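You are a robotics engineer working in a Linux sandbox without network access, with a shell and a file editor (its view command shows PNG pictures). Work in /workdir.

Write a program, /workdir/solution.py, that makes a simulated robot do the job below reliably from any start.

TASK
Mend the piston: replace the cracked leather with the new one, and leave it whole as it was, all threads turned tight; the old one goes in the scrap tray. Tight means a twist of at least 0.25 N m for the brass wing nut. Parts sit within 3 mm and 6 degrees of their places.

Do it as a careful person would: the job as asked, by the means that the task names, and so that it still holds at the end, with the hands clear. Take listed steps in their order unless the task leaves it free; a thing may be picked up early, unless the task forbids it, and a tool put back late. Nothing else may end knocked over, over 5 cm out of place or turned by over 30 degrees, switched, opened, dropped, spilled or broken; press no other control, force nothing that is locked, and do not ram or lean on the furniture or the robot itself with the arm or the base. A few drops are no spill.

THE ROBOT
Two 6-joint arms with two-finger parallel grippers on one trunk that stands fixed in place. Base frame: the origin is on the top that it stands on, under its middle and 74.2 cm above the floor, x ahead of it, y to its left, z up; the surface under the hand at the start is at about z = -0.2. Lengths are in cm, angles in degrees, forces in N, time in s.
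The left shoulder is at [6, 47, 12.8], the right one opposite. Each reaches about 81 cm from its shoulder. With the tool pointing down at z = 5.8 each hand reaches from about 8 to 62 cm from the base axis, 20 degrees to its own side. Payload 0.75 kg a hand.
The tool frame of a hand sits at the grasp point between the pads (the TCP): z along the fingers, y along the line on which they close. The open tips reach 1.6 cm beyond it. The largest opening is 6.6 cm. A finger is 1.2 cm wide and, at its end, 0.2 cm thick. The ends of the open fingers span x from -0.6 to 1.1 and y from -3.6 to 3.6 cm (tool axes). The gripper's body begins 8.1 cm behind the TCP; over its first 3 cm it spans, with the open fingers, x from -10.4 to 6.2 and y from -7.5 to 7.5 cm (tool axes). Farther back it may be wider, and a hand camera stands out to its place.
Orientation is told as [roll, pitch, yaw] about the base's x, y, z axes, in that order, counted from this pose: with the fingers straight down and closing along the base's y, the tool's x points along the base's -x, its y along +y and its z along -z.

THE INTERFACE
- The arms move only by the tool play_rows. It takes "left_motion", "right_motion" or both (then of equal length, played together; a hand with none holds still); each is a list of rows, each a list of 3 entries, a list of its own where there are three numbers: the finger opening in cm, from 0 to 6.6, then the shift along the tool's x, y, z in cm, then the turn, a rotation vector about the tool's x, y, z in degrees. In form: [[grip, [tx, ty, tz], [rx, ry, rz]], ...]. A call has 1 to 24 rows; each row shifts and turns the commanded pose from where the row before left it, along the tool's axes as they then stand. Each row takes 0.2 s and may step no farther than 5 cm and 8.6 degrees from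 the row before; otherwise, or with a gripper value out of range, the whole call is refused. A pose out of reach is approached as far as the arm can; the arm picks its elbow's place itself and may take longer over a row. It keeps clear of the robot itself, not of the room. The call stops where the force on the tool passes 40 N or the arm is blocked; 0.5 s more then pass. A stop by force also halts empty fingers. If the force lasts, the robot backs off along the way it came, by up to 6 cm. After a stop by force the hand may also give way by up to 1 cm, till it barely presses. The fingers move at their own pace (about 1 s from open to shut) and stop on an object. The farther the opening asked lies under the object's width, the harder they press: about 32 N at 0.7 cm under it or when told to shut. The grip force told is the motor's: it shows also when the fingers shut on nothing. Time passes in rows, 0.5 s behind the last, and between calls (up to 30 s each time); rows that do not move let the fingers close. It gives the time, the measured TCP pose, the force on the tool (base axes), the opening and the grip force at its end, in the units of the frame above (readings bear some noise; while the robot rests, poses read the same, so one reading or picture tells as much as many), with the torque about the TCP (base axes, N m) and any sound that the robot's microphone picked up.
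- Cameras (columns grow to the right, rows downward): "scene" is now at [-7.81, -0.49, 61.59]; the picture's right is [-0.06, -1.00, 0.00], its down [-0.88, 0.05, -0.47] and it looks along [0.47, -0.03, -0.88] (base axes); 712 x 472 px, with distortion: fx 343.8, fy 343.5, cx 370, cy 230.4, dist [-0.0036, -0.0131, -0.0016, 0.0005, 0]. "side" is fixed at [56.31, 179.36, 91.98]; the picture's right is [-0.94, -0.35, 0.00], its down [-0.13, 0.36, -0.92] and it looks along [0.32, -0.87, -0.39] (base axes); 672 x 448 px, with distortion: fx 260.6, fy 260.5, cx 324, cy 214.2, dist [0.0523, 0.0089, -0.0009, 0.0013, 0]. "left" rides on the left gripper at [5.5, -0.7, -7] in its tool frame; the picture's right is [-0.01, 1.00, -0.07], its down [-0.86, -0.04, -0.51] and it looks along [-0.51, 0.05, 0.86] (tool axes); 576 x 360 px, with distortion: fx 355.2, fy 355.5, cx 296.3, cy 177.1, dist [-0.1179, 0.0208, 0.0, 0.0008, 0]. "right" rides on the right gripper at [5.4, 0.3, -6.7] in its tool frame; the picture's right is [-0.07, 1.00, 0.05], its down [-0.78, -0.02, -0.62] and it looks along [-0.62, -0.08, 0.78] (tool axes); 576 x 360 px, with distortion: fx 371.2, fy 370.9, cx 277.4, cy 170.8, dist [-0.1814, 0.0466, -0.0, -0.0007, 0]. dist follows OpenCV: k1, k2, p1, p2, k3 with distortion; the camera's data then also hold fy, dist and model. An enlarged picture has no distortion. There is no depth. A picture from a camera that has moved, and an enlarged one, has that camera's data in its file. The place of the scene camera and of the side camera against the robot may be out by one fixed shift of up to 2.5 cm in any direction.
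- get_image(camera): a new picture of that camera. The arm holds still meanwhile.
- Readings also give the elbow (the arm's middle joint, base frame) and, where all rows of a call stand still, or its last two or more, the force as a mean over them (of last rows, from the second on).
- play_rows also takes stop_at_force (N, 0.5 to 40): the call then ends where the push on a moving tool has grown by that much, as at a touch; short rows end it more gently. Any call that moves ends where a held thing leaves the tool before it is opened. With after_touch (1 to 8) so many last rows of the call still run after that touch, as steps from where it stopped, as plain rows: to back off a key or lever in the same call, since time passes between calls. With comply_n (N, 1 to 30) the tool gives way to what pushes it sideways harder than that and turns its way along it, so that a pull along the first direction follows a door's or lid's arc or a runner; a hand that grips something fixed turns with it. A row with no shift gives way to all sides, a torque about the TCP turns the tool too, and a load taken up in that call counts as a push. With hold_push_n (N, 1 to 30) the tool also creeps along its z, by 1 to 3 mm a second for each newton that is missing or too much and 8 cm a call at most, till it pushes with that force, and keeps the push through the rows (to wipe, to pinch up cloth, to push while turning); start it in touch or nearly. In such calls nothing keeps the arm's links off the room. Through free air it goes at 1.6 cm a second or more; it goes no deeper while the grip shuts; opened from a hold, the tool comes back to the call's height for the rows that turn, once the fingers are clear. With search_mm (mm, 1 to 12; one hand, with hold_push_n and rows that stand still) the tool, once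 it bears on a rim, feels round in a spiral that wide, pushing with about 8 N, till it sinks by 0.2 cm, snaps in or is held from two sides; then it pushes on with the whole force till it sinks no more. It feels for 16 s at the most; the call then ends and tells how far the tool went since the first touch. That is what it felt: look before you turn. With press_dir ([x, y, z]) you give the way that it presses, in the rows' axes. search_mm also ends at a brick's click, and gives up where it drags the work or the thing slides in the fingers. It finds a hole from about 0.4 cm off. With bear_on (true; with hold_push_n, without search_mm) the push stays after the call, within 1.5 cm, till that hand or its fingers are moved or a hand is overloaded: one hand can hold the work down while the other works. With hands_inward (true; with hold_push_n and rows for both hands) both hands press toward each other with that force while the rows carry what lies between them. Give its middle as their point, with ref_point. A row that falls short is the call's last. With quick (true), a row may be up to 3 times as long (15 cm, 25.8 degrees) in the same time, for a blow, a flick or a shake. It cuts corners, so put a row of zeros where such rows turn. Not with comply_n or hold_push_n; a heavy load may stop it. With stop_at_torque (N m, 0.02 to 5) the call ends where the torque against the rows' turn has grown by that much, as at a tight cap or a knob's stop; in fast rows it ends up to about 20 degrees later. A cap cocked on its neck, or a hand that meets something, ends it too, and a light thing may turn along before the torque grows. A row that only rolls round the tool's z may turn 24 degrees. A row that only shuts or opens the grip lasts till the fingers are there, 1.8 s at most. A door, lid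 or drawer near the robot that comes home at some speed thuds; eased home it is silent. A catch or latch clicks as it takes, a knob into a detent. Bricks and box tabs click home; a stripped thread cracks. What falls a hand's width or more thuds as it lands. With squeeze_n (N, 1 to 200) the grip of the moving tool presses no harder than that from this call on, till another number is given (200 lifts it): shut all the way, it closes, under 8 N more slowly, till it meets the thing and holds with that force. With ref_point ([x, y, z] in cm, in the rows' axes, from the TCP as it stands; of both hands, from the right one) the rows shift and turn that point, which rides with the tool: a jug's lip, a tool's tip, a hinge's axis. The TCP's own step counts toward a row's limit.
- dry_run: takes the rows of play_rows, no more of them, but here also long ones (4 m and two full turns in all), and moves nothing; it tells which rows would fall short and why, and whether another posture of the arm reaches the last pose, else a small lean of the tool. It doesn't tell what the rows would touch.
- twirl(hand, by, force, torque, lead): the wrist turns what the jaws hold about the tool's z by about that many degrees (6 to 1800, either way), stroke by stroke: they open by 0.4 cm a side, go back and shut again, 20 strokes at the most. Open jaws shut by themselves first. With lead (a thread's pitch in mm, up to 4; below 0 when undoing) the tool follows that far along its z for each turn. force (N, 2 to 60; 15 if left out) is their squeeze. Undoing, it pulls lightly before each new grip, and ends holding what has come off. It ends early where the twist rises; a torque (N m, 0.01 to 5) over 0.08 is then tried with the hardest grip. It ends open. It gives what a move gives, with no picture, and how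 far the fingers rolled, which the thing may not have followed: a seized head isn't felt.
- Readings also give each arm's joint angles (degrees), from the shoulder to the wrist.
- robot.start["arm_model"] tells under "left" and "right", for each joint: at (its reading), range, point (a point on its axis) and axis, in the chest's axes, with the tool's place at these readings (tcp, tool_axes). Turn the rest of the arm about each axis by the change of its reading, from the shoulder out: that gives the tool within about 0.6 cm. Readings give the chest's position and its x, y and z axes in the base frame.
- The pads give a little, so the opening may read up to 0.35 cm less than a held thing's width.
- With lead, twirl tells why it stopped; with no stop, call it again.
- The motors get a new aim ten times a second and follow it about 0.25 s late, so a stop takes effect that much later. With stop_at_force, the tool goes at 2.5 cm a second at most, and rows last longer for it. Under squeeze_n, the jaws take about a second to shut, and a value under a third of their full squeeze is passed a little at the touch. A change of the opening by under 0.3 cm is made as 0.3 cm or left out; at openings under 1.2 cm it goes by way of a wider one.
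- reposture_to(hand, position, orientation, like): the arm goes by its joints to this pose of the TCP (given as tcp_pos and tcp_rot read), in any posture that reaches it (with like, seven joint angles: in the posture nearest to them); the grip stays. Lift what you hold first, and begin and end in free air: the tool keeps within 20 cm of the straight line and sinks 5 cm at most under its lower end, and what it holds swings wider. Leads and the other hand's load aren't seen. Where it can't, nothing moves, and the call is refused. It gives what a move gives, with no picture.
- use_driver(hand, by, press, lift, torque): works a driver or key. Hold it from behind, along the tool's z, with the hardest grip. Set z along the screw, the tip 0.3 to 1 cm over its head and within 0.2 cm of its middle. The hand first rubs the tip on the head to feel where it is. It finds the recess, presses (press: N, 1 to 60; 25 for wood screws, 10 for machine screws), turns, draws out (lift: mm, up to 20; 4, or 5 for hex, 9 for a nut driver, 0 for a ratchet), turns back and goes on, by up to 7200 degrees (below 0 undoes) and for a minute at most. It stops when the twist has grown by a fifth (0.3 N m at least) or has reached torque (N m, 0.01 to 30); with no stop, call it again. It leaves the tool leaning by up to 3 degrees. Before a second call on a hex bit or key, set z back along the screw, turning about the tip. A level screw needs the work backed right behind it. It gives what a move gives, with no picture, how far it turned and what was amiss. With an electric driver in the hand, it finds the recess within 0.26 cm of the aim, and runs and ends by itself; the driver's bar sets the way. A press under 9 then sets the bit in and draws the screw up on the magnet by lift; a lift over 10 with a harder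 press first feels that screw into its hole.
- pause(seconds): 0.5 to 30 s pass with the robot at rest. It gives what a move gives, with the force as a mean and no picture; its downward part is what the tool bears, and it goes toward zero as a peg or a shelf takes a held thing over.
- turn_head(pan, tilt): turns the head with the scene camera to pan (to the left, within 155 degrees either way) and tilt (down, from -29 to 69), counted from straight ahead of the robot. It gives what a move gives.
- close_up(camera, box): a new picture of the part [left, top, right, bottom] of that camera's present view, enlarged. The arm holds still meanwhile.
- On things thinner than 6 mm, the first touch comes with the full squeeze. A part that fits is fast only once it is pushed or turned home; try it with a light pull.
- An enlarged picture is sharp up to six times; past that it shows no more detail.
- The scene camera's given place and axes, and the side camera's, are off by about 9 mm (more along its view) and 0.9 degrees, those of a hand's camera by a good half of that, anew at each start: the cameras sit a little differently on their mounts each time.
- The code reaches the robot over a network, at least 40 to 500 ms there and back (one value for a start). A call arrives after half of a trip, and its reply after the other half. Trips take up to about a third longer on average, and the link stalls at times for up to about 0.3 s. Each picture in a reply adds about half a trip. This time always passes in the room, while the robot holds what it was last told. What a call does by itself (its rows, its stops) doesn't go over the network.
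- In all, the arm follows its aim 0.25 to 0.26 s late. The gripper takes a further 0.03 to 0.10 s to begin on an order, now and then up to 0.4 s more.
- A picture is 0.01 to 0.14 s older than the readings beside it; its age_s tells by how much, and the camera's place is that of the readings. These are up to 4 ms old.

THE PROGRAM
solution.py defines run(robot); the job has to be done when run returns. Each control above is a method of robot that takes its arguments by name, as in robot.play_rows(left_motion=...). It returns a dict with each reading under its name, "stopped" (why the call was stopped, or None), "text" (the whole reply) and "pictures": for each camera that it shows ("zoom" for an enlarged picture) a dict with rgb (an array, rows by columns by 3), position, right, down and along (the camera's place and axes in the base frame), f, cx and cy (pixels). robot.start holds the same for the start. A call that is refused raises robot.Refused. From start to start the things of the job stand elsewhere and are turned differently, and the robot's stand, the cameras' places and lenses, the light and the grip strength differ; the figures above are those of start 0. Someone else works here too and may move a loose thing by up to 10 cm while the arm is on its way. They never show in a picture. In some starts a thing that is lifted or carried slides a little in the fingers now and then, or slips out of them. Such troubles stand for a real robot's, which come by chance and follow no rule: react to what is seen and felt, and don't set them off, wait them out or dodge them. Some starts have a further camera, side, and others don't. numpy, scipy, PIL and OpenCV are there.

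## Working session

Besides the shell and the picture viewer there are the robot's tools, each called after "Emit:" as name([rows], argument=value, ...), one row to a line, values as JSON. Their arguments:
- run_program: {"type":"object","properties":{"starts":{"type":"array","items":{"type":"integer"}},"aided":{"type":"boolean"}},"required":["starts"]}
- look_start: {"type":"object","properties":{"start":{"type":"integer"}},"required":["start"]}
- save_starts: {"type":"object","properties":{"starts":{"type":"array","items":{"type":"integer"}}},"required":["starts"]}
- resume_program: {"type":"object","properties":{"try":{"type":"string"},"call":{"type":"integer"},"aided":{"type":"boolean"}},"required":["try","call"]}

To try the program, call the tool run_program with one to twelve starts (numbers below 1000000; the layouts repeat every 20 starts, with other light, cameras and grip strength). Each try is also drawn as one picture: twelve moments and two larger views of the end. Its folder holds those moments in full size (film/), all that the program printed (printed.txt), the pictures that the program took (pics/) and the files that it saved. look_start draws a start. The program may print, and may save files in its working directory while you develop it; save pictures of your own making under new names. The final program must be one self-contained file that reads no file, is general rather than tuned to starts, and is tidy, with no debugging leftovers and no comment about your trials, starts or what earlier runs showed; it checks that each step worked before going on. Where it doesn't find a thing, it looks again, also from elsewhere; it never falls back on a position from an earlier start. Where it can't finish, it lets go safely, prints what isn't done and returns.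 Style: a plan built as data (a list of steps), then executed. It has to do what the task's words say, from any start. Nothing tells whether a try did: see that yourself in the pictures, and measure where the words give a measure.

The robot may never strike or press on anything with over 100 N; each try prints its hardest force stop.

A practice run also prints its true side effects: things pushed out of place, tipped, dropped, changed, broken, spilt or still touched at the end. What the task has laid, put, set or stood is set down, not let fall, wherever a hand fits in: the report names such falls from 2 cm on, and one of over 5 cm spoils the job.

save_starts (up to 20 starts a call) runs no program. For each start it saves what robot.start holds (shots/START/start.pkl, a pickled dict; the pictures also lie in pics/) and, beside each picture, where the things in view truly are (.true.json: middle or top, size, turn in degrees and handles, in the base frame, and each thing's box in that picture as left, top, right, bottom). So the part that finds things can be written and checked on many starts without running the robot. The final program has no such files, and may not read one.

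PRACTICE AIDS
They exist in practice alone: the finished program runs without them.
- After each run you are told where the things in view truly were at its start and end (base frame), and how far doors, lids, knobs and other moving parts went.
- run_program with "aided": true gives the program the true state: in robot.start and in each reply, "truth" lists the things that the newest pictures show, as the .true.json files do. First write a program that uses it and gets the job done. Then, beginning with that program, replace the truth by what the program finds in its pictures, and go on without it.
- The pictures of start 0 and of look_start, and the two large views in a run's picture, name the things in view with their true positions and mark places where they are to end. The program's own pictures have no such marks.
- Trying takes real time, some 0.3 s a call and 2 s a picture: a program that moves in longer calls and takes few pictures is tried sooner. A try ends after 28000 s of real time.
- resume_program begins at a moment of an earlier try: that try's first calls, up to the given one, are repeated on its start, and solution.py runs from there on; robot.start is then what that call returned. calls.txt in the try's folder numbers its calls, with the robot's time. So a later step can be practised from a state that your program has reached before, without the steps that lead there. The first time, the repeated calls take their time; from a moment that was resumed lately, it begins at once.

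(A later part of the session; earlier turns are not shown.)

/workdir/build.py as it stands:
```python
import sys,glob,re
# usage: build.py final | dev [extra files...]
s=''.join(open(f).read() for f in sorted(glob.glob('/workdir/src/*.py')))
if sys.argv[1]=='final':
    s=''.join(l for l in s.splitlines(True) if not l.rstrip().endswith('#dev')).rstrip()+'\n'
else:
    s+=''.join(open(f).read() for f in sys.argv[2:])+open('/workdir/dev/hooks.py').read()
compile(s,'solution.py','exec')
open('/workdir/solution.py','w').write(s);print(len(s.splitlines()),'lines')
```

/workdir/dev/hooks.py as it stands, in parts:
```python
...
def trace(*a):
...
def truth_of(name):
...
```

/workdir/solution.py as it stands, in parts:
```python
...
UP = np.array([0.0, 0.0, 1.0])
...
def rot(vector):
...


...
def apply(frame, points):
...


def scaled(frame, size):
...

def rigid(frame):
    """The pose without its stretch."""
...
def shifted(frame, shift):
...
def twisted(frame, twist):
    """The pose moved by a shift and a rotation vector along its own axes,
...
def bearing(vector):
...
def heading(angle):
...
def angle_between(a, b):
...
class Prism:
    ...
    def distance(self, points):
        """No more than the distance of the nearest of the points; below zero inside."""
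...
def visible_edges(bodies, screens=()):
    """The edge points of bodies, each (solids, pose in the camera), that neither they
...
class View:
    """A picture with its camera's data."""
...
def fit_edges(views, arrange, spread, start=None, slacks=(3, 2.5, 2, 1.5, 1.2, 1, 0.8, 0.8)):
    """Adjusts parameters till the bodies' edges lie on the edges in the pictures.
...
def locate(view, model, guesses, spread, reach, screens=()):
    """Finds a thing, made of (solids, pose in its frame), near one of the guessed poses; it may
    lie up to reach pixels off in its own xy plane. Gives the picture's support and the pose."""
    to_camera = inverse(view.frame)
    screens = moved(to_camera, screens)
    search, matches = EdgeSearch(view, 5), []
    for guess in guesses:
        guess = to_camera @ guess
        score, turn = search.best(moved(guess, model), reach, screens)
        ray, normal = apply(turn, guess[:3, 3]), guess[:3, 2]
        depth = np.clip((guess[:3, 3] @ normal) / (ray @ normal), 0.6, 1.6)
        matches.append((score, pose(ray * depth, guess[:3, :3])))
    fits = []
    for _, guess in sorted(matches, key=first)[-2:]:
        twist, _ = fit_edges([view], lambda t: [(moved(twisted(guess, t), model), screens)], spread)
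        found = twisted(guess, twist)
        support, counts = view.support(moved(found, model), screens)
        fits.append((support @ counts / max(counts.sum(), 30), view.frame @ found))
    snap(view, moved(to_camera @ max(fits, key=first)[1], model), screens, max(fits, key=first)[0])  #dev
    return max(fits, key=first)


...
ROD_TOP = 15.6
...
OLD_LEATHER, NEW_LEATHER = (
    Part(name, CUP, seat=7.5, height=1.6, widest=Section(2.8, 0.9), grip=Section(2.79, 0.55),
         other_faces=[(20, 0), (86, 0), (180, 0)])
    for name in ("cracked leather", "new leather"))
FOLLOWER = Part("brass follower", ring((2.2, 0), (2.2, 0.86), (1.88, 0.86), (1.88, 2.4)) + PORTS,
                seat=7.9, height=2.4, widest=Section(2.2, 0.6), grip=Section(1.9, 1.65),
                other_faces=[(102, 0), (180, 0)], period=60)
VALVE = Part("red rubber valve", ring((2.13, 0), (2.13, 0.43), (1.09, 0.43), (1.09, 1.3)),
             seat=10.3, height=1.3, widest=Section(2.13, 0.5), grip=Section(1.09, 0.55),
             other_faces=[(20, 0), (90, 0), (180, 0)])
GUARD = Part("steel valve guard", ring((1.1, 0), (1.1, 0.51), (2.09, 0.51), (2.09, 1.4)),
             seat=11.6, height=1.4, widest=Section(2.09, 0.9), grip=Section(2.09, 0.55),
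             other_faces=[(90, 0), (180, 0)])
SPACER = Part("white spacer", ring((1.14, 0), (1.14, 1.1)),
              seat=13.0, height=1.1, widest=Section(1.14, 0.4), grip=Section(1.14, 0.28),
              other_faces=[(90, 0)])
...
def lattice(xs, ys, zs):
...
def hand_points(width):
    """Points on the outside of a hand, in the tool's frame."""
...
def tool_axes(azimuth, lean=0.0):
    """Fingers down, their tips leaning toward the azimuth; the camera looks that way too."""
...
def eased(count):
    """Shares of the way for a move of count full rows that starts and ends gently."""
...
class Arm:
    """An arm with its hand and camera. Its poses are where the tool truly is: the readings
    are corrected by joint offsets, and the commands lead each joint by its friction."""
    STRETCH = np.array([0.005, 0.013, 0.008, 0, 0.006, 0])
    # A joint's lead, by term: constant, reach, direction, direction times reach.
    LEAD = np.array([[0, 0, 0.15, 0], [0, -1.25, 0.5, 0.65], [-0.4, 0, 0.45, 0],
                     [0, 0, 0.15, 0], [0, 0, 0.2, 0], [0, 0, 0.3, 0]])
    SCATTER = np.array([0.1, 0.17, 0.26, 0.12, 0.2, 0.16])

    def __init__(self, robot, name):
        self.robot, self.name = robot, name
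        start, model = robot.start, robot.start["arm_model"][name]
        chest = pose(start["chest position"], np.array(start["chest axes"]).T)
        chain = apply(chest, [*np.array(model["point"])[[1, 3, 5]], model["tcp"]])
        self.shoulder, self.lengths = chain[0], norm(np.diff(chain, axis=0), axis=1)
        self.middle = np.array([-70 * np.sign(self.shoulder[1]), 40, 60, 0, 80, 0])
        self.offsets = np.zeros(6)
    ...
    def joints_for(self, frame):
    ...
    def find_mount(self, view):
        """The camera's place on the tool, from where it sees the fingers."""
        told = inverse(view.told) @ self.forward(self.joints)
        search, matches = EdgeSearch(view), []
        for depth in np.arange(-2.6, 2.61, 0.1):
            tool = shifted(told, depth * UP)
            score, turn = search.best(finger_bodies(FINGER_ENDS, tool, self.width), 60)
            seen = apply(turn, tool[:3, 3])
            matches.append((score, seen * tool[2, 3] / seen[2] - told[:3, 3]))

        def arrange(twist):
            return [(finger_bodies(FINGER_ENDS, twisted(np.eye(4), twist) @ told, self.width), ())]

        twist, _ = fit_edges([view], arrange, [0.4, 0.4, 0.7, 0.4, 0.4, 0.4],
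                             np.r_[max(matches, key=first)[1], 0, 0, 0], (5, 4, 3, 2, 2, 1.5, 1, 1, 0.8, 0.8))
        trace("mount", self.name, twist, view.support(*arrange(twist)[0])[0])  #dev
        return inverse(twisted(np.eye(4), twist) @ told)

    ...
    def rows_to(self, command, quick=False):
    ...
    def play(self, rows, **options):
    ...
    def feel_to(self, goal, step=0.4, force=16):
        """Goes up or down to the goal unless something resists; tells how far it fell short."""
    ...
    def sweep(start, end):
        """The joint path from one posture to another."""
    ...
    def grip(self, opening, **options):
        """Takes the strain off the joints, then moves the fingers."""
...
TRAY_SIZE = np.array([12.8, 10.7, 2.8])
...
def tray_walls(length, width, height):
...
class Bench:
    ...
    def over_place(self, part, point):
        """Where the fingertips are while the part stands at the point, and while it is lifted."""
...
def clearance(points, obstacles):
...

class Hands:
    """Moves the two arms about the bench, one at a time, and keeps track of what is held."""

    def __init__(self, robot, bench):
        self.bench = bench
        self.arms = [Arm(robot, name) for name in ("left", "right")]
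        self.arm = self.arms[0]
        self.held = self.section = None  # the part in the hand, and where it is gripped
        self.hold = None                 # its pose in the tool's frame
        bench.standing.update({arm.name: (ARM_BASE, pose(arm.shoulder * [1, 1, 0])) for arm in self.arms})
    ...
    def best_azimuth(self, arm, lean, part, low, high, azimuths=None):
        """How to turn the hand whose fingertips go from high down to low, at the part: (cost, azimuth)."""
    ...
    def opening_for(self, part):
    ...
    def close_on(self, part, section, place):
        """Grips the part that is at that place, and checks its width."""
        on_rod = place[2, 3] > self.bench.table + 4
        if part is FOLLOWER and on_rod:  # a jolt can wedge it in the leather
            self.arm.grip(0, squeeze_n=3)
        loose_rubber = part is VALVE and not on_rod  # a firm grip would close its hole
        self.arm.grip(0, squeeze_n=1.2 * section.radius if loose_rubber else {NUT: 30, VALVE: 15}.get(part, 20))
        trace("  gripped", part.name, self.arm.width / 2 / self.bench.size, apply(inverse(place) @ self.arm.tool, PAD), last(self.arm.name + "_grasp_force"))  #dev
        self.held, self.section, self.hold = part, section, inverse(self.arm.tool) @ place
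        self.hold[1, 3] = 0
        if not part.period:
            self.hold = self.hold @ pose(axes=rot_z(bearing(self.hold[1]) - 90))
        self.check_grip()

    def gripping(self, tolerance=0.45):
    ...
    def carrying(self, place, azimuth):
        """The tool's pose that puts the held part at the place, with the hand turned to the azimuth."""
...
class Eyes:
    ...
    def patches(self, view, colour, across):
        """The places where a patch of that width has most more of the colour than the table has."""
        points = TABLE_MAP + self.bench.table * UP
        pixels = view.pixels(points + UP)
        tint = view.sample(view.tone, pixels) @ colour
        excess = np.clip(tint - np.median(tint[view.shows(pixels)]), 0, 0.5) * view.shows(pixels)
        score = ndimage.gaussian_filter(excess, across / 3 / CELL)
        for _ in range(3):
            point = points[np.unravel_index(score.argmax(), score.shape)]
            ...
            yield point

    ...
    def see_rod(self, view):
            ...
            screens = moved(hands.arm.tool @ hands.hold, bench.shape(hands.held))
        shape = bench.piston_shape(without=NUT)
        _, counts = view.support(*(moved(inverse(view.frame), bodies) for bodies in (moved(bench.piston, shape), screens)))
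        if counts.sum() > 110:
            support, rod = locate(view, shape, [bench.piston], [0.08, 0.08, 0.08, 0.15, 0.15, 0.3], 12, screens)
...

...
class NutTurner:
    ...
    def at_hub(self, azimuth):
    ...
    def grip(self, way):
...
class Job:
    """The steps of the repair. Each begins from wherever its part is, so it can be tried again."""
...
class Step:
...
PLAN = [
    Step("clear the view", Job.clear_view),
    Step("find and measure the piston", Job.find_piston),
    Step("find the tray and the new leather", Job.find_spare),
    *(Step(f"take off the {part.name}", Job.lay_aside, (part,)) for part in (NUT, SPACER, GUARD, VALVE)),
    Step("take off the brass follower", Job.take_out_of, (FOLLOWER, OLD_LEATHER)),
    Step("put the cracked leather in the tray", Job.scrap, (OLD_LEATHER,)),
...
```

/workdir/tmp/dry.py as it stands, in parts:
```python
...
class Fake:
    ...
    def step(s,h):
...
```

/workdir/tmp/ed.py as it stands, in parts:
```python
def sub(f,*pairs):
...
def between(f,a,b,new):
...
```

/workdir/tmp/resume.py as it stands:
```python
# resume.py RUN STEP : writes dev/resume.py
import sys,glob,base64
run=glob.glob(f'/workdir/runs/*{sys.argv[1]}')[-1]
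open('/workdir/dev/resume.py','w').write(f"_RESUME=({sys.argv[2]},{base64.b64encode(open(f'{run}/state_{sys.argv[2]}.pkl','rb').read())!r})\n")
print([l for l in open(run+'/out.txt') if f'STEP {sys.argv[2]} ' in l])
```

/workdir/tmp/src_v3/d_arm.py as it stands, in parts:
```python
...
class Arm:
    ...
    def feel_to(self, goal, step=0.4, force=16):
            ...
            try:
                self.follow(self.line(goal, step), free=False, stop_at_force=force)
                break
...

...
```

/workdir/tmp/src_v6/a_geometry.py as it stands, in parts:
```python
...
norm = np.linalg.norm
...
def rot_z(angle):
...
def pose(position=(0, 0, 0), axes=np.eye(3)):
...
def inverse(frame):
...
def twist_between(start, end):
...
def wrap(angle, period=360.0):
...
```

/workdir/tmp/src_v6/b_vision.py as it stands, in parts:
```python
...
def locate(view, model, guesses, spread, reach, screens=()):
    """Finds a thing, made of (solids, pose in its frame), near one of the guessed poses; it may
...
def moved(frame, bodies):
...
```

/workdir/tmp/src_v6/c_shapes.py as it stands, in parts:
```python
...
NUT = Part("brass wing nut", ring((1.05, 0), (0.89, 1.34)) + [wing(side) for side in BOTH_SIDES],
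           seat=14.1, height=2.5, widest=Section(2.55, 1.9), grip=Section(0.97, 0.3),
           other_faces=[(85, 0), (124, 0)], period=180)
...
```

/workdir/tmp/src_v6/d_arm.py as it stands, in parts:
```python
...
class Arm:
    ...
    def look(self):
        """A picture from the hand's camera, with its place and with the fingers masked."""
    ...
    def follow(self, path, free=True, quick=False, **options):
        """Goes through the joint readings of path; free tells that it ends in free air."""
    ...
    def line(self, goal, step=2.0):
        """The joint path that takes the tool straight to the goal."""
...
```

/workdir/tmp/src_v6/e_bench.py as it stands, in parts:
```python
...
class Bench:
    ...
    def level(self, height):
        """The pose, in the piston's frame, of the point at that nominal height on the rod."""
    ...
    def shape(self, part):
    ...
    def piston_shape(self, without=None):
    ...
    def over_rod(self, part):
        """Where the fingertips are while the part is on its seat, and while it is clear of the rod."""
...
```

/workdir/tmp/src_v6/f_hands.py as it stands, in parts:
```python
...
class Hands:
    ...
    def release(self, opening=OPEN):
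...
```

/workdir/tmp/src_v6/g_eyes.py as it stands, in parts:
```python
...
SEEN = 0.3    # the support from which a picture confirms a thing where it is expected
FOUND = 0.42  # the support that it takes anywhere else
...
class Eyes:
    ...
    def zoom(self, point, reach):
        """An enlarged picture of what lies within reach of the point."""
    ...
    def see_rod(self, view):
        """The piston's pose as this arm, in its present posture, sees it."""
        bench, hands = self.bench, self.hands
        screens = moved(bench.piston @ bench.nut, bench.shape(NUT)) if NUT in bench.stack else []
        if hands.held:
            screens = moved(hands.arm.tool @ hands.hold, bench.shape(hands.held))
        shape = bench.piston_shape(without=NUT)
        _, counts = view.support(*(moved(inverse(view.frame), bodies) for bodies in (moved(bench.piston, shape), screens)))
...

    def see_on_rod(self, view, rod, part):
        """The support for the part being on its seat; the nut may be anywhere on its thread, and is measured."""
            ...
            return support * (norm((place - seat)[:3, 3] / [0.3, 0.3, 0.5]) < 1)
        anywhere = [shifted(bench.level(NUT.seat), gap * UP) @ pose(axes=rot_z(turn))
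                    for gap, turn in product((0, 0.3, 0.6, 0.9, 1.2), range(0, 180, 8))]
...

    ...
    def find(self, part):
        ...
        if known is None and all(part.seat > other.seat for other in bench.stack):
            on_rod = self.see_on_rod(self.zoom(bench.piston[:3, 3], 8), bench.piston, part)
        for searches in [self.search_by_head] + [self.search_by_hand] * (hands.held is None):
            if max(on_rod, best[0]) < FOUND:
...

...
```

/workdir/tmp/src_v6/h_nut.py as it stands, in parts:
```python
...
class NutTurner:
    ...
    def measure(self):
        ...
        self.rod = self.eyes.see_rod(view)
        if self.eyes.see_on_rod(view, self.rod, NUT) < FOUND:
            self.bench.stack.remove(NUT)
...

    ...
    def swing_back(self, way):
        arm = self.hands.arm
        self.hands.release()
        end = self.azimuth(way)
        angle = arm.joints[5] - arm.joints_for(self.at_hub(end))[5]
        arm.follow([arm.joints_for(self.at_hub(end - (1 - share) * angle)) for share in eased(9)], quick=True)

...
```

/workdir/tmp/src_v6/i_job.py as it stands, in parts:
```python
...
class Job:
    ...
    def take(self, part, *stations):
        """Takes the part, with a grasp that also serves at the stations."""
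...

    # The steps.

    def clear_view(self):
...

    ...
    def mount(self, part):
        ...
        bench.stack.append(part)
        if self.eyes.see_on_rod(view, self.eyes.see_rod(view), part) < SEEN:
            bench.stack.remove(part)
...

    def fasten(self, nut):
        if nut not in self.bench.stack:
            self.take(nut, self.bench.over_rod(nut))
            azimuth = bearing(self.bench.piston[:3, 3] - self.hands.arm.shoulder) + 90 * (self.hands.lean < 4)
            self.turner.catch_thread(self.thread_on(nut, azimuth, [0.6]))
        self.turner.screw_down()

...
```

```bash
cd /workdir/tmp && cat ed.py && cat > e_yaw.py <<'E'
from ed import *
between('g_', '    def see_on_rod(self', '        anywhere = [shifted', '''    def see_seated(self, view, rod, part):
        """The support for the part being on its seat, and its turn against the piston."""
        bench = self.bench
        seat, screens = rod @ bench.level(part.seat), moved(rod, bench.piston_shape(without=part))
        guesses = [seat @ pose(axes=rot_z(turn)) for turn in part.turns]
        support, place = locate(view, bench.shape(part), guesses, [0.1, 0.1, 0.15, 1.5, 1.5, 5], 0, screens)
        trace("  on rod", part.name, support, twist_between(seat, place), (truth_of(part.name) or {}).get("yaw"))  #dev
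        off = twist_between(seat, place)
        return support * (norm(off[:3] / [0.3, 0.3, 0.5]) < 1), off[5]

    def see_nut(self, view, rod):
        """The support for the nut being anywhere on its thread; notes how it stands there."""
        bench = self.bench
''')
sub('g_', ('''            on_rod = self.see_on_rod(self.zoom(bench.piston[:3, 3], 8), bench.piston, part)
''', '''            view = self.zoom(bench.piston[:3, 3], 8)
            on_rod = self.see_nut(view, bench.piston) if part is NUT else self.see_seated(view, bench.piston, part)[0]
'''))
sub('h_', ('self.eyes.see_on_rod(view, self.rod, NUT)', 'self.eyes.see_nut(view, self.rod)'))
sub('i_', ('self.eyes.see_on_rod(view, self.eyes.see_rod(view), part) < SEEN', 'self.eyes.see_seated(view, self.eyes.see_rod(view), part)[0] < SEEN'),
 ('''        hands.release()
        hands.arm.follow(hands.arm.line(clear))
''', '''        if part.period:
            self.true_up(part, rod)
        hands.release()
        hands.arm.follow(hands.arm.line(clear))
'''),
 ('''    # The steps.
''', '''    def true_up(self, part, rod):
        """Turns the part on its seat to stand as it did at first, where it has rolled in the fingers."""
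        arm = self.hands.arm
        support, turn = self.eyes.see_seated(arm.look(), rod, part)
        turn = wrap(turn, part.period)
        if support > FOUND and 2 < abs(turn) < 20:
            arm.follow(arm.line(rod @ pose(axes=rot_z(-turn)) @ inverse(rod) @ arm.tool), free=False)

    # The steps.
'''))
E
python e_yaw.py; cd ..; sed -n '/def see_seated/,/def see_hold/p' src/g_eyes.py; python tmp/resume.py 043_start67 11
```

```text
def sub(f,*pairs):
    import glob
    f=glob.glob('/workdir/src/'+f+'*')[0] if '/' not in f else f
    s=open(f).read()
    for a,b in pairs:
        assert s.count(a)==1,(f,a,s.count(a))
        s=s.replace(a,b)
    open(f,'w').write(s)
def between(f,a,b,new):
    import glob
    f=glob.glob('/workdir/src/'+f+'*')[0] if '/' not in f else f
    s=open(f).read();i=s.index(a);j=s.index(b,i) if b else len(s)
    open(f,'w').write(s[:i]+new+s[j:])
    def see_seated(self, view, rod, part):
        """The support for the part being on its seat, and its turn against the piston."""
        bench = self.bench
        seat, screens = rod @ bench.level(part.seat), moved(rod, bench.piston_shape(without=part))
        guesses = [seat @ pose(axes=rot_z(turn)) for turn in part.turns]
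        support, place = locate(view, bench.shape(part), guesses, [0.1, 0.1, 0.15, 1.5, 1.5, 5], 0, screens)
        trace("  on rod", part.name, support, twist_between(seat, place), (truth_of(part.name) or {}).get("yaw"))  #dev
        off = twist_between(seat, place)
        return support * (norm(off[:3] / [0.3, 0.3, 0.5]) < 1), off[5]

    def see_nut(self, view, rod):
        """The support for the nut being anywhere on its thread; notes how it stands there."""
        bench = self.bench
        anywhere = [shifted(bench.level(NUT.seat), gap * UP) @ pose(axes=rot_z(turn))
                    for gap, turn in product((0, 0.3, 0.6, 0.9, 1.2), range(0, 180, 8))]
        for guesses in ([bench.nut], anywhere):
            support, place = locate(view, bench.shape(NUT), [rod @ guess for guess in guesses],
                                    [0.02, 0.02, 0.2, 0.3, 0.3, 10], 0)
            trace("  nut", support, (inverse(rod @ bench.level(NUT.seat)) @ place)[2, 3], bearing((inverse(rod) @ place)[:3, 0]), [(truth_of(NUT.name) or {}).get(k) for k in ("foot_top_z", "yaw", "tilt")])  #dev
            if support > FOUND:
                bench.nut = on_axis(inverse(rod) @ place)
                return support
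        return 0.0

    def see_hold(self, view):
['[221] STEP 11 mount brass follower 436.0\n']
```

```bash
cd /workdir && python build.py dev dev/resume.py
```

```text
1948 lines
```

Emit:
resume_program(try="043_start67", call=221, aided=true)

```text
start 67: the program ran to its end; ended at 802 s after 188 calls; force stops 0; side effects: none; picture: runs/044_start67/film.png
truly, at the start (base frame, cm): new leather middle [8.9, 11.0, 0.0], turned -85.0 degrees; brass follower middle [24.1, 3.1, 7.8], turned -92.0 degrees; red rubber valve middle [24.1, 3.1, 9.6], turned -92.0 degrees; steel valve guard middle [24.1, 3.1, 10.8], turned -92.0 degrees; white spacer middle [24.1, 3.1, 12.0], turned -92.0 degrees; brass wing nut middle [24.1, 3.1, 13.7], turned -92.0 degrees; cracked leather middle [24.1, 3.1, 7.1], turned -92.0 degrees; scrap tray top [24.0, -17.0, -0.4], turned -89.0 degrees; piston leaflet middle [45.5, 9.8, 11.9], turned -77.0 degrees; scrap tray middle [24.0, -17.0, 0.6], turned -89.0 degrees
truly, at the end (base frame, cm): new leather middle [24.0, 3.2, 7.1], turned -102.0 degrees; brass follower middle [24.1, 3.1, 7.8], turned -93.0 degrees; red rubber valve middle [24.1, 3.0, 9.6], turned -104.0 degrees; steel valve guard middle [24.1, 3.1, 10.9], turned -93.0 degrees; white spacer middle [24.0, 3.2, 12.0], turned -93.0 degrees; brass wing nut middle [24.1, 3.1, 13.7], turned -54.0 degrees; cracked leather middle [23.7, -16.4, 0.4], turned -134.0 degrees; scrap tray top [24.0, -17.0, -0.4], turned -89.0 degrees; scrap tray middle [24.0, -17.0, 0.6], turned -89.0 degrees; piston leaflet middle [45.5, 9.8, 11.9], turned -77.0 degrees
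The piston is mended.
```

```bash
cd /workdir && grep "on rod" runs/044_start67/out.txt | head -3; python build.py final && awk 'length>110{print NR": "length}' solution.py | wc -l; awk 'length>120{print NR": "length}' solution.py | tr '\n' ' '; head -20 solution.py; cat > tmp/unused.py <<'E'
import ast,collections,re
src=open('/workdir/solution.py').read(); t=ast.parse(src)
loads=collections.Counter(); 
for n in ast.walk(t):
    if isinstance(n,ast.Name) and isinstance(n.ctx,ast.Load): loads[n.id]+=1
    if isinstance(n,ast.Attribute) and isinstance(n.ctx,ast.Load): loads[n.attr]+=1
for n in ast.walk(t):
    if isinstance(n,(ast.FunctionDef,ast.ClassDef)) and not loads[n.name] and not n.name.startswith('__'): print('unused def',n.name)
    if isinstance(n,(ast.Import,ast.ImportFrom)):
        for a in n.names:
            if not loads[a.asname or a.name]: print('unused import',a.name)
    if isinstance(n,ast.Attribute) and isinstance(n.ctx,ast.Store) and not loads[n.attr]: print('unused attr',n.attr)
    if isinstance(n,ast.FunctionDef):
        st={m.id for m in ast.walk(n) if isinstance(m,ast.Name) and isinstance(m.ctx,ast.Store)}|{a.arg for a in n.args.args}
        ld={m.id for m in ast.walk(n) if isinstance(m,ast.Name) and isinstance(m.ctx,ast.Load)}
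        for v in st-ld-{'_','self'}: print('unused local',n.name,v)
for n in t.body:
    if isinstance(n,ast.Assign):
        for m in ast.walk(n):
            if isinstance(m,ast.Name) and isinstance(m.ctx,ast.Store) and not loads[m.id]: print('unused global',m.id)
import builtins
defined={m.id for m in ast.walk(t) if isinstance(m,ast.Name) and isinstance(m.ctx,ast.Store)}|{m.name for m in ast.walk(t) if isinstance(m,(ast.FunctionDef,ast.ClassDef,ast.ExceptHandler))}|{m.arg for m in ast.walk(t) if isinstance(m,ast.arg)}|{a.asname or a.name for m in ast.walk(t) if isinstance(m,(ast.Import,ast.ImportFrom)) for a in m.names}|set(dir(builtins))
print('undefined',{m.id for m in ast.walk(t) if isinstance(m,ast.Name)}-defined)
E
python tmp/unused.py
```

```text
[24]   on rod brass follower 0.632 [ 0.07  0.04 -0.03  0.69 -1.64 -1.74] -93.0
[27]   on rod brass follower 0.747 [ 0.01  0.    0.09  0.71 -0.07 -1.42] -93.0
[42]   on rod red rubber valve 0.556 [-0.06 -0.02 -0.01 -0.06 -0.78  0.01] -104.0
1845 lines
28
783: 122 1214: 123 1254: 137 1747: 121 from contextlib import suppress
from dataclasses import dataclass
from functools import cache
from itertools import product
from operator import itemgetter

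import cv2
import numpy as np
from scipy import ndimage
from scipy.optimize import least_squares
from scipy.spatial.transform import Rotation

# ---------------------------------------------------------------- poses
# Lengths are in cm, angles in degrees; a pose is a 4 x 4 matrix.

UP = np.array([0.0, 0.0, 1.0])
TOOL_DOWN = np.diag([-1.0, 1.0, -1.0])
norm = np.linalg.norm
first = itemgetter(0)

unused def run
unused local edges eye
undefined set()
```

```bash
cd /workdir && awk 'length>108{print NR": "$0}' solution.py; cat > dev/x_yaw.py <<'E'

_ba = Hands.best_azimuth
def _ba2(self, arm, lean, part, low, high, azimuths=None):
    return _ba(self, arm, lean, part, low, high, azimuths + 11 if part is FOLLOWER and azimuths is not None else azimuths)
Hands.best_azimuth = _ba2
del PLAN[11:]
E
python build.py dev dev/resume.py dev/x_yaw.py
```

```text
603:         self.lead_doubt = np.array([np.eye(4) * doubt ** 2 for doubt in (0.04, 0.15, 0.12, 0.05, 0.06, 0.05)])
676:                              np.r_[max(matches, key=first)[1], 0, 0, 0], (5, 4, 3, 2, 2, 1.5, 1, 1, 0.8, 0.8))
731:         self.play([row for command in commands for row in self.rows_to(command, quick)], quick=quick, **options)
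740:         leverage = np.sin(np.radians(min(self.joints[2], 90))) ** 2  # friction reads higher on a stretched arm
744:                 self.follow(self.line(goal, step), free=False, stop_at_force=float(min(force / leverage, 36)))
765:         return [start + share * (end - start) for share in eased((abs(end - start) / [5, 5, 7, 7, 8, 8]).max())]
783:                 choices.append((norm(now + slopes @ change) ** 2 + norm(slopes * chosen * self.SCATTER) ** 2 / 4, change))
888:     return min(solid.distance(apply(inverse(frame), points)) for solids, frame in obstacles for solid in solids)
925:         return np.vstack([points, apply(scaled(self.hold, self.bench.size), [*hull, *hull * [0.5, 0.5, 1]])])
938:             return np.array([clearance(swept, [each]) for each in obstacles] + [swept[:, 2].min() - self.bench.table])
948:         for height, inward in ((0, 0), (8, 0), (12, 0), (17, 0), (21, 0), (24, 0), (21, 8), (27, 0), (27, 8), (35, 4)):
951:             path = [joints for a, b in zip(stops, stops[1:]) if abs(a - b).max() > 0.01 for joints in arm.sweep(a, b)]
967:             goal = pose(point - (back + more / 8) * heading(azimuth) + height * UP, tool_axes(azimuth, lean + more))
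975:         obstacles, points, choices = self.bench.obstacles(part), hand_points(self.opening_for(part)), [(np.inf, 0)]
1028:         self.arm.grip(0, squeeze_n=1.2 * section.radius if loose_rubber else {NUT: 30, VALVE: 15}.get(part, 20))
1097:         reply = self.robot.close_up(camera="scene", box=np.r_[middle - half, middle + half].round().tolist())
1120:             steps.append((step.max(), pose(points[2:][np.unravel_index(step.argmax(), step.shape)], rot_z(turn))))
1130:                 self.bench.standing["tray"] = tray_walls(*TRAY_SIZE * norm(place[:3, :3], axis=0)), rigid(place)
1166:         """Looks at the piston with both hands, and solves for its place and size and the joints' offsets."""
1180:             return np.concatenate([values] + [twist_between(piston, each) * [20, 20, 12, 4, 4, 3] for each in found])
1194:                 support, found = locate(view, bench.piston_shape(), guesses, [1, 1, 1, 4, 4, 4], 40 if count else 90)
1214:         _, counts = view.support(*(moved(inverse(view.frame), bodies) for bodies in (moved(bench.piston, shape), screens)))
1216:             support, rod = locate(view, shape, [bench.piston], [0.08, 0.08, 0.08, 0.15, 0.15, 0.3], 12, screens)
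1245:         """Measures how the held part sits in the fingers. It may have slid, and rubber is a little squashed."""
1253:             guesses = [twisted(pads, [0, 0, slide, 0, tilt, 0]) @ hold for slide, tilt in product(slides, tilts)]
1254:             fits.append(locate(view, self.bench.shape(part), guesses, [0.15, 0.15, 0.1, 2, 2, 4, 0.001, squash, 0.001], 8 * len(slides)))
1272:         """Measures the place of a loose part from the hand over it; tells whether it lies as was thought."""
1301:             fits.append((evidence, SEEN + evidence / max(len(visible_edges(bodies)[0]), 1), place @ resting))
1321:         for middle in sorted(lattice((0, 22, 44), (-20, 20), [self.bench.table]), key=lambda point: norm(point - near)):
1340:             on_rod = self.see_nut(view, bench.piston) if part is NUT else self.see_seated(view, bench.piston, part)[0]
1429:         arm.follow([arm.joints_for(self.at_hub(end - (1 - share) * angle)) for share in eased(9)], quick=True)
1436:         return hands.arm.feel_to(shifted(start, (2.4 - self.bench.nut_gap) * UP), 0.3) < 0.5 and hands.gripping()
1504: ASIDE = np.vstack([np.zeros((2, 3)), 0.12 * heading([0.0, 180, 90, 270]), 0.2 * heading([45.0, 225, 135, 315])])
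1570:         middle, facing = apply(place, part.widest.height * bench.size * UP), np.array([bearing(place[:3, 2])])
1572:         # Each way: the hand's lean before and after, and its azimuths. Without room to lean it only shifts the part.
1623:         _, azimuth = hands.best_azimuth(hands.arm, hands.lean, hands.held, *self.bench.over_place(hands.held, point))
1642:             goal = pose(spot + height * UP, rot(tilt * heading(azimuth))) @ hands.carrying(np.eye(4), azimuth)
1747:         seated, clear = (hands.carrying(rod @ bench.level(height), azimuth) for height in (part.seat - 0.3, ROD_TOP + 1))
1764:             azimuth = bearing(self.bench.piston[:3, 3] - self.hands.arm.shoulder) + 90 * (self.hands.lean < 4)
1831:     *(Step(f"put on the {part.name}", Job.mount, (part,)) for part in (NEW_LEATHER, FOLLOWER, VALVE, GUARD, SPACER)),
1954 lines
```

Emit:
resume_program(try="043_start67", call=221, aided=true)

```text
start 67: the program ran to its end; ended at 471 s after 20 calls; force stops 0; side effects: none; picture: runs/045_start67/film.png
truly, at the start (base frame, cm): new leather middle [8.9, 11.0, 0.0], turned -85.0 degrees; brass follower middle [24.1, 3.1, 7.8], turned -92.0 degrees; red rubber valve middle [24.1, 3.1, 9.6], turned -92.0 degrees; steel valve guard middle [24.1, 3.1, 10.8], turned -92.0 degrees; white spacer middle [24.1, 3.1, 12.0], turned -92.0 degrees; brass wing nut middle [24.1, 3.1, 13.7], turned -92.0 degrees; cracked leather middle [24.1, 3.1, 7.1], turned -92.0 degrees; scrap tray top [24.0, -17.0, -0.4], turned -89.0 degrees; piston leaflet middle [45.5, 9.8, 11.9], turned -77.0 degrees; scrap tray middle [24.0, -17.0, 0.6], turned -89.0 degrees
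truly, at the end (base frame, cm): new leather middle [24.0, 3.2, 7.1], turned -102.0 degrees; brass follower middle [24.0, 3.1, 7.8], turned -93.0 degrees; red rubber valve middle [13.1, 2.8, -0.2], turned -106.0 degrees; steel valve guard middle [22.0, 26.7, -0.1], turned -76.0 degrees; white spacer middle [11.6, 20.6, -0.3], turned -103.0 degrees; brass wing nut middle [20.6, 16.2, 0.4], turned -73.0 degrees; cracked leather middle [23.7, -16.4, 0.4], turned -134.0 degrees; scrap tray top [24.0, -17.0, -0.4], turned -89.0 degrees; piston leaflet middle [45.5, 9.8, 11.9], turned -77.0 degrees; scrap tray middle [24.0, -17.0, 0.6], turned -89.0 degrees
The piston is mended.
```

```bash
cd /workdir && grep "on rod\|seated" runs/045_start67/out.txt | head; cd tmp; cat > e_tidy.py <<'E'
from ed import *
sub('a_', ('from contextlib import suppress\n', '''"""Mends a pump's piston: takes the wing nut and the stacked parts off the rod, puts the cracked
leather in the scrap tray, stacks the new leather and the parts again, and tightens the nut.

Things are found by fitting the edges of their shapes to the pictures. The arms are soft, so each
fine move is aimed by the camera of the hand that makes it. PLAN, at the end, lists the steps.
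"""

from contextlib import suppress
'''))
sub('d_',
 ('''    SCATTER = np.array([0.1, 0.17, 0.26, 0.12, 0.2, 0.16])
''', '''    LEAD_DOUBT = (0.04, 0.15, 0.12, 0.05, 0.06, 0.05)
    SCATTER = np.array([0.1, 0.17, 0.26, 0.12, 0.2, 0.16])  # of where a joint comes to rest
'''),
 ('''    STRETCH = np.array([0.005, 0.013, 0.008, 0, 0.006, 0])
''', '''    STRETCH = np.array([0.005, 0.013, 0.008, 0, 0.006, 0])  # how much farther a joint turns than it reads
'''),
 ('for doubt in (0.04, 0.15, 0.12, 0.05, 0.06, 0.05)]', 'for doubt in self.LEAD_DOUBT]'),
 ('''        twist, _ = fit_edges([view], arrange, [0.4, 0.4, 0.7, 0.4, 0.4, 0.4],
                             np.r_[max(matches, key=first)[1], 0, 0, 0], (5, 4, 3, 2, 2, 1.5, 1, 1, 0.8, 0.8))
''', '''        _, shift = max(matches, key=first)
        twist, _ = fit_edges([view], arrange, [0.4, 0.4, 0.7, 0.4, 0.4, 0.4], np.r_[shift, 0, 0, 0],
                             slacks=(5, 4, 3, 2, 2, 1.5, 1, 1, 0.8, 0.8))
'''),
 ('''        self.play([row for command in commands for row in self.rows_to(command, quick)], quick=quick, **options)
''', '''        rows = [row for command in commands for row in self.rows_to(command, quick)]
        self.play(rows, quick=quick, **options)
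'''),
 ('''        leverage = np.sin(np.radians(min(self.joints[2], 90))) ** 2  # friction reads higher on a stretched arm
''', '''        # The joints' friction reads as a higher force on a stretched arm.
        force = float(min(force / np.sin(np.radians(min(self.joints[2], 90))) ** 2, 36))
'''),
 ('stop_at_force=float(min(force / leverage, 36)))', 'stop_at_force=force)'),
 ('''        return [start + share * (end - start) for share in eased((abs(end - start) / [5, 5, 7, 7, 8, 8]).max())]
''', '''        rows = (abs(end - start) / [5, 5, 7, 7, 8, 8]).max()
        return [start + share * (end - start) for share in eased(rows)]
'''),
 ('''                choices.append((norm(now + slopes @ change) ** 2 + norm(slopes * chosen * self.SCATTER) ** 2 / 4, change))
''', '''                left, scatter = norm(now + slopes @ change), norm(slopes * chosen * self.SCATTER)
                choices.append((left ** 2 + scatter ** 2 / 4, change))
'''))
sub('e_', ('''    return min(solid.distance(apply(inverse(frame), points)) for solids, frame in obstacles for solid in solids)
''', '''    return min(solid.distance(apply(inverse(frame), points))
               for solids, frame in obstacles for solid in solids)
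'''))
sub('f_',
 ('''        return np.vstack([points, apply(scaled(self.hold, self.bench.size), [*hull, *hull * [0.5, 0.5, 1]])])
''', '''        hull = np.vstack([hull, hull * [0.5, 0.5, 1]])
        return np.vstack([points, apply(scaled(self.hold, self.bench.size), hull)])
'''),
 ('''            return np.array([clearance(swept, [each]) for each in obstacles] + [swept[:, 2].min() - self.bench.table])
''', '''            over_table = swept[:, 2].min() - self.bench.table
            return np.array([clearance(swept, [each]) for each in obstacles] + [over_table])
'''),
 ('((0, 0), (8, 0), (12, 0), (17, 0), (21, 0), (24, 0), (21, 8), (27, 0), (27, 8), (35, 4)):', 'DETOURS:'),
 ('''class Hands:
''', '''# The ways that a hand may take, in order: how high it goes, and how far it draws in toward its shoulder.
DETOURS = [(0, 0), (8, 0), (12, 0), (17, 0), (21, 0), (24, 0), (21, 8), (27, 0), (27, 8), (35, 4)]


class Hands:
'''),
 ('''            path = [joints for a, b in zip(stops, stops[1:]) if abs(a - b).max() > 0.01 for joints in arm.sweep(a, b)]
''', '''            legs = [(a, b) for a, b in zip(stops, stops[1:]) if abs(a - b).max() > 0.01]
            path = [joints for leg in legs for joints in arm.sweep(*leg)]
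'''),
 ('''            goal = pose(point - (back + more / 8) * heading(azimuth) + height * UP, tool_axes(azimuth, lean + more))
''', '''            goal = pose(point - (back + more / 8) * heading(azimuth) + height * UP,
                        tool_axes(azimuth, lean + more))
'''),
 ('''        obstacles, points, choices = self.bench.obstacles(part), hand_points(self.opening_for(part)), [(np.inf, 0)]
        straight = bearing(low - arm.shoulder)
''', '''        obstacles, points = self.bench.obstacles(part), hand_points(self.opening_for(part))
        straight, choices = bearing(low - arm.shoulder), [(np.inf, 0)]
'''),
 ('''        loose_rubber = part is VALVE and not on_rod  # a firm grip would close its hole
        self.arm.grip(0, squeeze_n=1.2 * section.radius if loose_rubber else {NUT: 30, VALVE: 15}.get(part, 20))
''', '''        squeeze = {NUT: 30, VALVE: 15}.get(part, 20)
        if part is VALVE and not on_rod:  # a firm grip would close its hole
            squeeze = 1.2 * section.radius
        self.arm.grip(0, squeeze_n=squeeze)
'''))
sub('g_',
 ('''        reply = self.robot.close_up(camera="scene", box=np.r_[middle - half, middle + half].round().tolist())
        return View(reply["pictures"]["zoom"], self.correction)
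''', '''        box = np.r_[middle - half, middle + half].round().tolist()
        return View(self.robot.close_up(camera="scene", box=box)["pictures"]["zoom"], self.correction)
'''),
 ('"""The places where a patch of that width has most more of the colour than the table has."""', '"""The three patches of that width that stand out most from the table by that colour."""'),
 ('''            steps.append((step.max(), pose(points[2:][np.unravel_index(step.argmax(), step.shape)], rot_z(turn))))
''', '''            middle = points[2:][np.unravel_index(step.argmax(), step.shape)]
            steps.append((step.max(), pose(middle, rot_z(turn))))
'''),
 ('''                self.bench.standing["tray"] = tray_walls(*TRAY_SIZE * norm(place[:3, :3], axis=0)), rigid(place)
''', '''                size = TRAY_SIZE * norm(place[:3, :3], axis=0)
                self.bench.standing["tray"] = tray_walls(*size), rigid(place)
'''),
 ('"""Looks at the piston with both hands, and solves for its place and size and the joints\' offsets."""', '"""Looks at the piston with both hands; solves for its place and size and the joints\' offsets."""'),
 ('''            return np.concatenate([values] + [twist_between(piston, each) * [20, 20, 12, 4, 4, 3] for each in found])
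''', '''            misses = [twist_between(piston, each) * [20, 20, 12, 4, 4, 3] for each in found]
            return np.concatenate([values, *misses])
'''),
 ('''                support, found = locate(view, bench.piston_shape(), guesses, [1, 1, 1, 4, 4, 4], 40 if count else 90)
''', '''                support, found = locate(view, bench.piston_shape(), guesses, [1, 1, 1, 4, 4, 4],
                                        40 if count else 90)
'''),
 ('''        shape = bench.piston_shape(without=NUT)
        _, counts = view.support(*(moved(inverse(view.frame), bodies) for bodies in (moved(bench.piston, shape), screens)))
''', '''        shape, to_camera = bench.piston_shape(without=NUT), inverse(view.frame)
        _, counts = view.support(moved(to_camera @ bench.piston, shape), moved(to_camera, screens))
'''),
 ('''            support, rod = locate(view, shape, [bench.piston], [0.08, 0.08, 0.08, 0.15, 0.15, 0.3], 12, screens)
''', '''            spread = [0.08, 0.08, 0.08, 0.15, 0.15, 0.3]
            support, rod = locate(view, shape, [bench.piston], spread, 12, screens)
'''),
 ('"""Measures how the held part sits in the fingers. It may have slid, and rubber is a little squashed."""', '"""Measures how the held part sits in the fingers. It may have slid, and rubber is squashed."""'),
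 ('''        fits = []
        for slides, tilts in (((0, 0.2), [0]), ((-0.3, 0, 0.3, 0.6), range(-30, 31, 6))):
            guesses = [twisted(pads, [0, 0, slide, 0, tilt, 0]) @ hold for slide, tilt in product(slides, tilts)]
            fits.append(locate(view, self.bench.shape(part), guesses, [0.15, 0.15, 0.1, 2, 2, 4, 0.001, squash, 0.001], 8 * len(slides)))
''', '''        spread, fits = [0.15, 0.15, 0.1, 2, 2, 4, 0.001, squash, 0.001], []
        for slides, tilts in (((0, 0.2), [0]), ((-0.3, 0, 0.3, 0.6), range(-30, 31, 6))):
            guesses = [twisted(pads, [0, 0, slide, 0, tilt, 0]) @ hold
                       for slide, tilt in product(slides, tilts)]
            fits.append(locate(view, self.bench.shape(part), guesses, spread, 8 * len(slides)))
'''),
 ('"""Measures the place of a loose part from the hand over it; tells whether it lies as was thought."""', '"""Measures a loose part from the hand over it; tells whether it lies as was thought."""'),
 ('''            fits.append((evidence, SEEN + evidence / max(len(visible_edges(bodies)[0]), 1), place @ resting))
''', '''            edge_count = max(len(visible_edges(bodies)[0]), 1)  # in sight or not
            fits.append((evidence, SEEN + evidence / edge_count, place @ resting))
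'''),
 ('''        for middle in sorted(lattice((0, 22, 44), (-20, 20), [self.bench.table]), key=lambda point: norm(point - near)):
''', '''        tiles = lattice((0, 22, 44), (-20, 20), [self.bench.table])
        for middle in sorted(tiles, key=lambda point: norm(point - near)):
'''),
 ('''            view = self.zoom(bench.piston[:3, 3], 8)
            on_rod = self.see_nut(view, bench.piston) if part is NUT else self.see_seated(view, bench.piston, part)[0]
''', '''            view, rod = self.zoom(bench.piston[:3, 3], 8), bench.piston
            on_rod = self.see_nut(view, rod) if part is NUT else self.see_seated(view, rod, part)[0]
'''))
sub('h_',
 ('''        arm.follow([arm.joints_for(self.at_hub(end - (1 - share) * angle)) for share in eased(9)], quick=True)
''', '''        path = [arm.joints_for(self.at_hub(end - (1 - share) * angle)) for share in eased(9)]
        arm.follow(path, quick=True)
'''),
 ('''        return hands.arm.feel_to(shifted(start, (2.4 - self.bench.nut_gap) * UP), 0.3) < 0.5 and hands.gripping()
''', '''        clear = shifted(start, (2.4 - self.bench.nut_gap) * UP)
        return hands.arm.feel_to(clear, 0.3) < 0.5 and hands.gripping()
'''))
sub('i_',
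 ('''ASIDE = np.vstack([np.zeros((2, 3)), 0.12 * heading([0.0, 180, 90, 270]), 0.2 * heading([45.0, 225, 135, 315])])
''', '''ASIDE = np.vstack([np.zeros((2, 3)),
                   0.12 * heading([0.0, 180, 90, 270]),
                   0.2 * heading([45.0, 225, 135, 315])])
'''),
 ('''        middle, facing = apply(place, part.widest.height * bench.size * UP), np.array([bearing(place[:3, 2])])
        tilt = angle_between(place[:3, 2], UP)
        # Each way: the hand's lean before and after, and its azimuths. Without room to lean it only shifts the part.
''', '''        middle = apply(place, part.widest.height * bench.size * UP)
        tilt, facing = angle_between(place[:3, 2], UP), np.array([bearing(place[:3, 2])])
        # Each way: the hand's lean before and after, and its azimuths.
        # Where it has no room to lean, it only shifts the part.
'''),
 ('''        _, azimuth = hands.best_azimuth(hands.arm, hands.lean, hands.held, *self.bench.over_place(hands.held, point))
''', '''        station = self.bench.over_place(hands.held, point)
        _, azimuth = hands.best_azimuth(hands.arm, hands.lean, hands.held, *station)
'''),
 ('''            goal = pose(spot + height * UP, rot(tilt * heading(azimuth))) @ hands.carrying(np.eye(4), azimuth)
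''', '''            tilted = pose(spot + height * UP, rot(tilt * heading(azimuth)))
            goal = tilted @ hands.carrying(np.eye(4), azimuth)
'''),
 ('''        seated, clear = (hands.carrying(rod @ bench.level(height), azimuth) for height in (part.seat - 0.3, ROD_TOP + 1))
''', '''        seated = hands.carrying(rod @ bench.level(part.seat - 0.3), azimuth)
        clear = hands.carrying(rod @ bench.level(ROD_TOP + 1), azimuth)
'''),
 ('''    *(Step(f"take off the {part.name}", Job.lay_aside, (part,)) for part in (NUT, SPACER, GUARD, VALVE)),
''', '''    Step("unscrew the wing nut", Job.lay_aside, (NUT,)),
    Step("take off the spacer", Job.lay_aside, (SPACER,)),
    Step("take off the valve guard", Job.lay_aside, (GUARD,)),
    Step("take off the rubber valve", Job.lay_aside, (VALVE,)),
'''),
 ('take off the brass follower', 'take off the follower'),
 ('''    *(Step(f"put on the {part.name}", Job.mount, (part,)) for part in (NEW_LEATHER, FOLLOWER, VALVE, GUARD, SPACER)),
''', '''    Step("put on the new leather", Job.mount, (NEW_LEATHER,)),
    Step("put on the follower", Job.mount, (FOLLOWER,)),
    Step("put on the rubber valve", Job.mount, (VALVE,)),
    Step("put on the valve guard", Job.mount, (GUARD,)),
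    Step("put on the spacer", Job.mount, (SPACER,)),
'''))
E
python e_tidy.py; cd ..; python build.py final; awk 'length>108{print NR": "$0}' solution.py; python tmp/unused.py; python build.py dev
```

```text
[16]     seated 0.14 [-0.06  0.01  9.64] w 3.4 F [-0.8, 1.2, 1.4] T 0.02 spin -11 t 467.2
[17]   on rod brass follower 0.644 [-0.04  0.04  0.01  0.09  0.66  0.45] -91.0
[20]   on rod brass follower 0.75 [-0.01  0.03  0.11  0.74 -0.   -1.35] -93.0
1892 lines
1804:             azimuth = bearing(self.bench.piston[:3, 3] - self.hands.arm.shoulder) + 90 * (self.hands.lean < 4)
unused def run
unused local edges eye
undefined set()
1994 lines
```

```bash
cd /workdir/tmp && python - <<'E'
from ed import *
sub('i_', ('''        if nut not in self.bench.stack:
            self.take(nut, self.bench.over_rod(nut))
            azimuth = bearing(self.bench.piston[:3, 3] - self.hands.arm.shoulder) + 90 * (self.hands.lean < 4)
''','''        bench, hands = self.bench, self.hands
        if nut not in bench.stack:
            self.take(nut, bench.over_rod(nut))
            azimuth = bearing(bench.foot - hands.arm.shoulder) + 90 * (hands.lean < 4)
'''))
E
cd ..; sed -i 's/azimuths + 11/azimuths - 7/' dev/x_yaw.py; python build.py dev dev/resume.py dev/x_yaw.py
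```

```text
2002 lines
```

Emit:
resume_program(try="043_start67", call=221, aided=true)

```text
start 67: the program ran to its end; ended at 472 s after 20 calls; force stops 0; side effects: none; picture: runs/046_start67/film.png
truly, at the start (base frame, cm): new leather middle [8.9, 11.0, 0.0], turned -85.0 degrees; brass follower middle [24.1, 3.1, 7.8], turned -92.0 degrees; red rubber valve middle [24.1, 3.1, 9.6], turned -92.0 degrees; steel valve guard middle [24.1, 3.1, 10.8], turned -92.0 degrees; white spacer middle [24.1, 3.1, 12.0], turned -92.0 degrees; brass wing nut middle [24.1, 3.1, 13.7], turned -92.0 degrees; cracked leather middle [24.1, 3.1, 7.1], turned -92.0 degrees; scrap tray top [24.0, -17.0, -0.4], turned -89.0 degrees; piston leaflet middle [45.5, 9.8, 11.9], turned -77.0 degrees; scrap tray middle [24.0, -17.0, 0.6], turned -89.0 degrees
truly, at the end (base frame, cm): new leather middle [24.0, 3.2, 7.1], turned -101.0 degrees; brass follower middle [24.1, 3.1, 7.8], turned -92.0 degrees; red rubber valve middle [13.1, 2.8, -0.2], turned -106.0 degrees; steel valve guard middle [22.0, 26.7, -0.1], turned -76.0 degrees; white spacer middle [11.6, 20.6, -0.3], turned -103.0 degrees; brass wing nut middle [20.6, 16.2, 0.4], turned -73.0 degrees; cracked leather middle [23.7, -16.4, 0.4], turned -134.0 degrees; scrap tray top [24.0, -17.0, -0.4], turned -89.0 degrees; piston leaflet middle [45.5, 9.8, 11.9], turned -77.0 degrees; scrap tray middle [24.0, -17.0, 0.6], turned -89.0 degrees
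The piston is mended.
```

```bash
cd /workdir && grep "on rod\|seated" runs/046_start67/out.txt | head
```

```text
[15]     seated 0.07 [-0.07  0.02  9.43] w 3.4 F [0.0, -1.2, 3.7] T 0.0 spin 8 t 466.6
[16]   on rod brass follower 0.636 [-0.05  0.04 -0.    0.23 -0.19 41.92] -110.0
[20]   on rod brass follower 0.74 [-0.   -0.    0.11  0.84 -0.35 -0.53] -92.0
```

```bash
cd /workdir && sed -i 's/support > FOUND and 2 < abs(turn) < 20/support > FOUND and abs(turn) > 2/' src/i_job.py && python build.py dev && rm -rf tmp/src_v6 && cp -r src tmp/src_v6; du -sh runs; df -h /workdir | tail -1
```

```text
1995 lines
6.7G	runs
/dev/vda        252G  8.5G   73G  11% /
```

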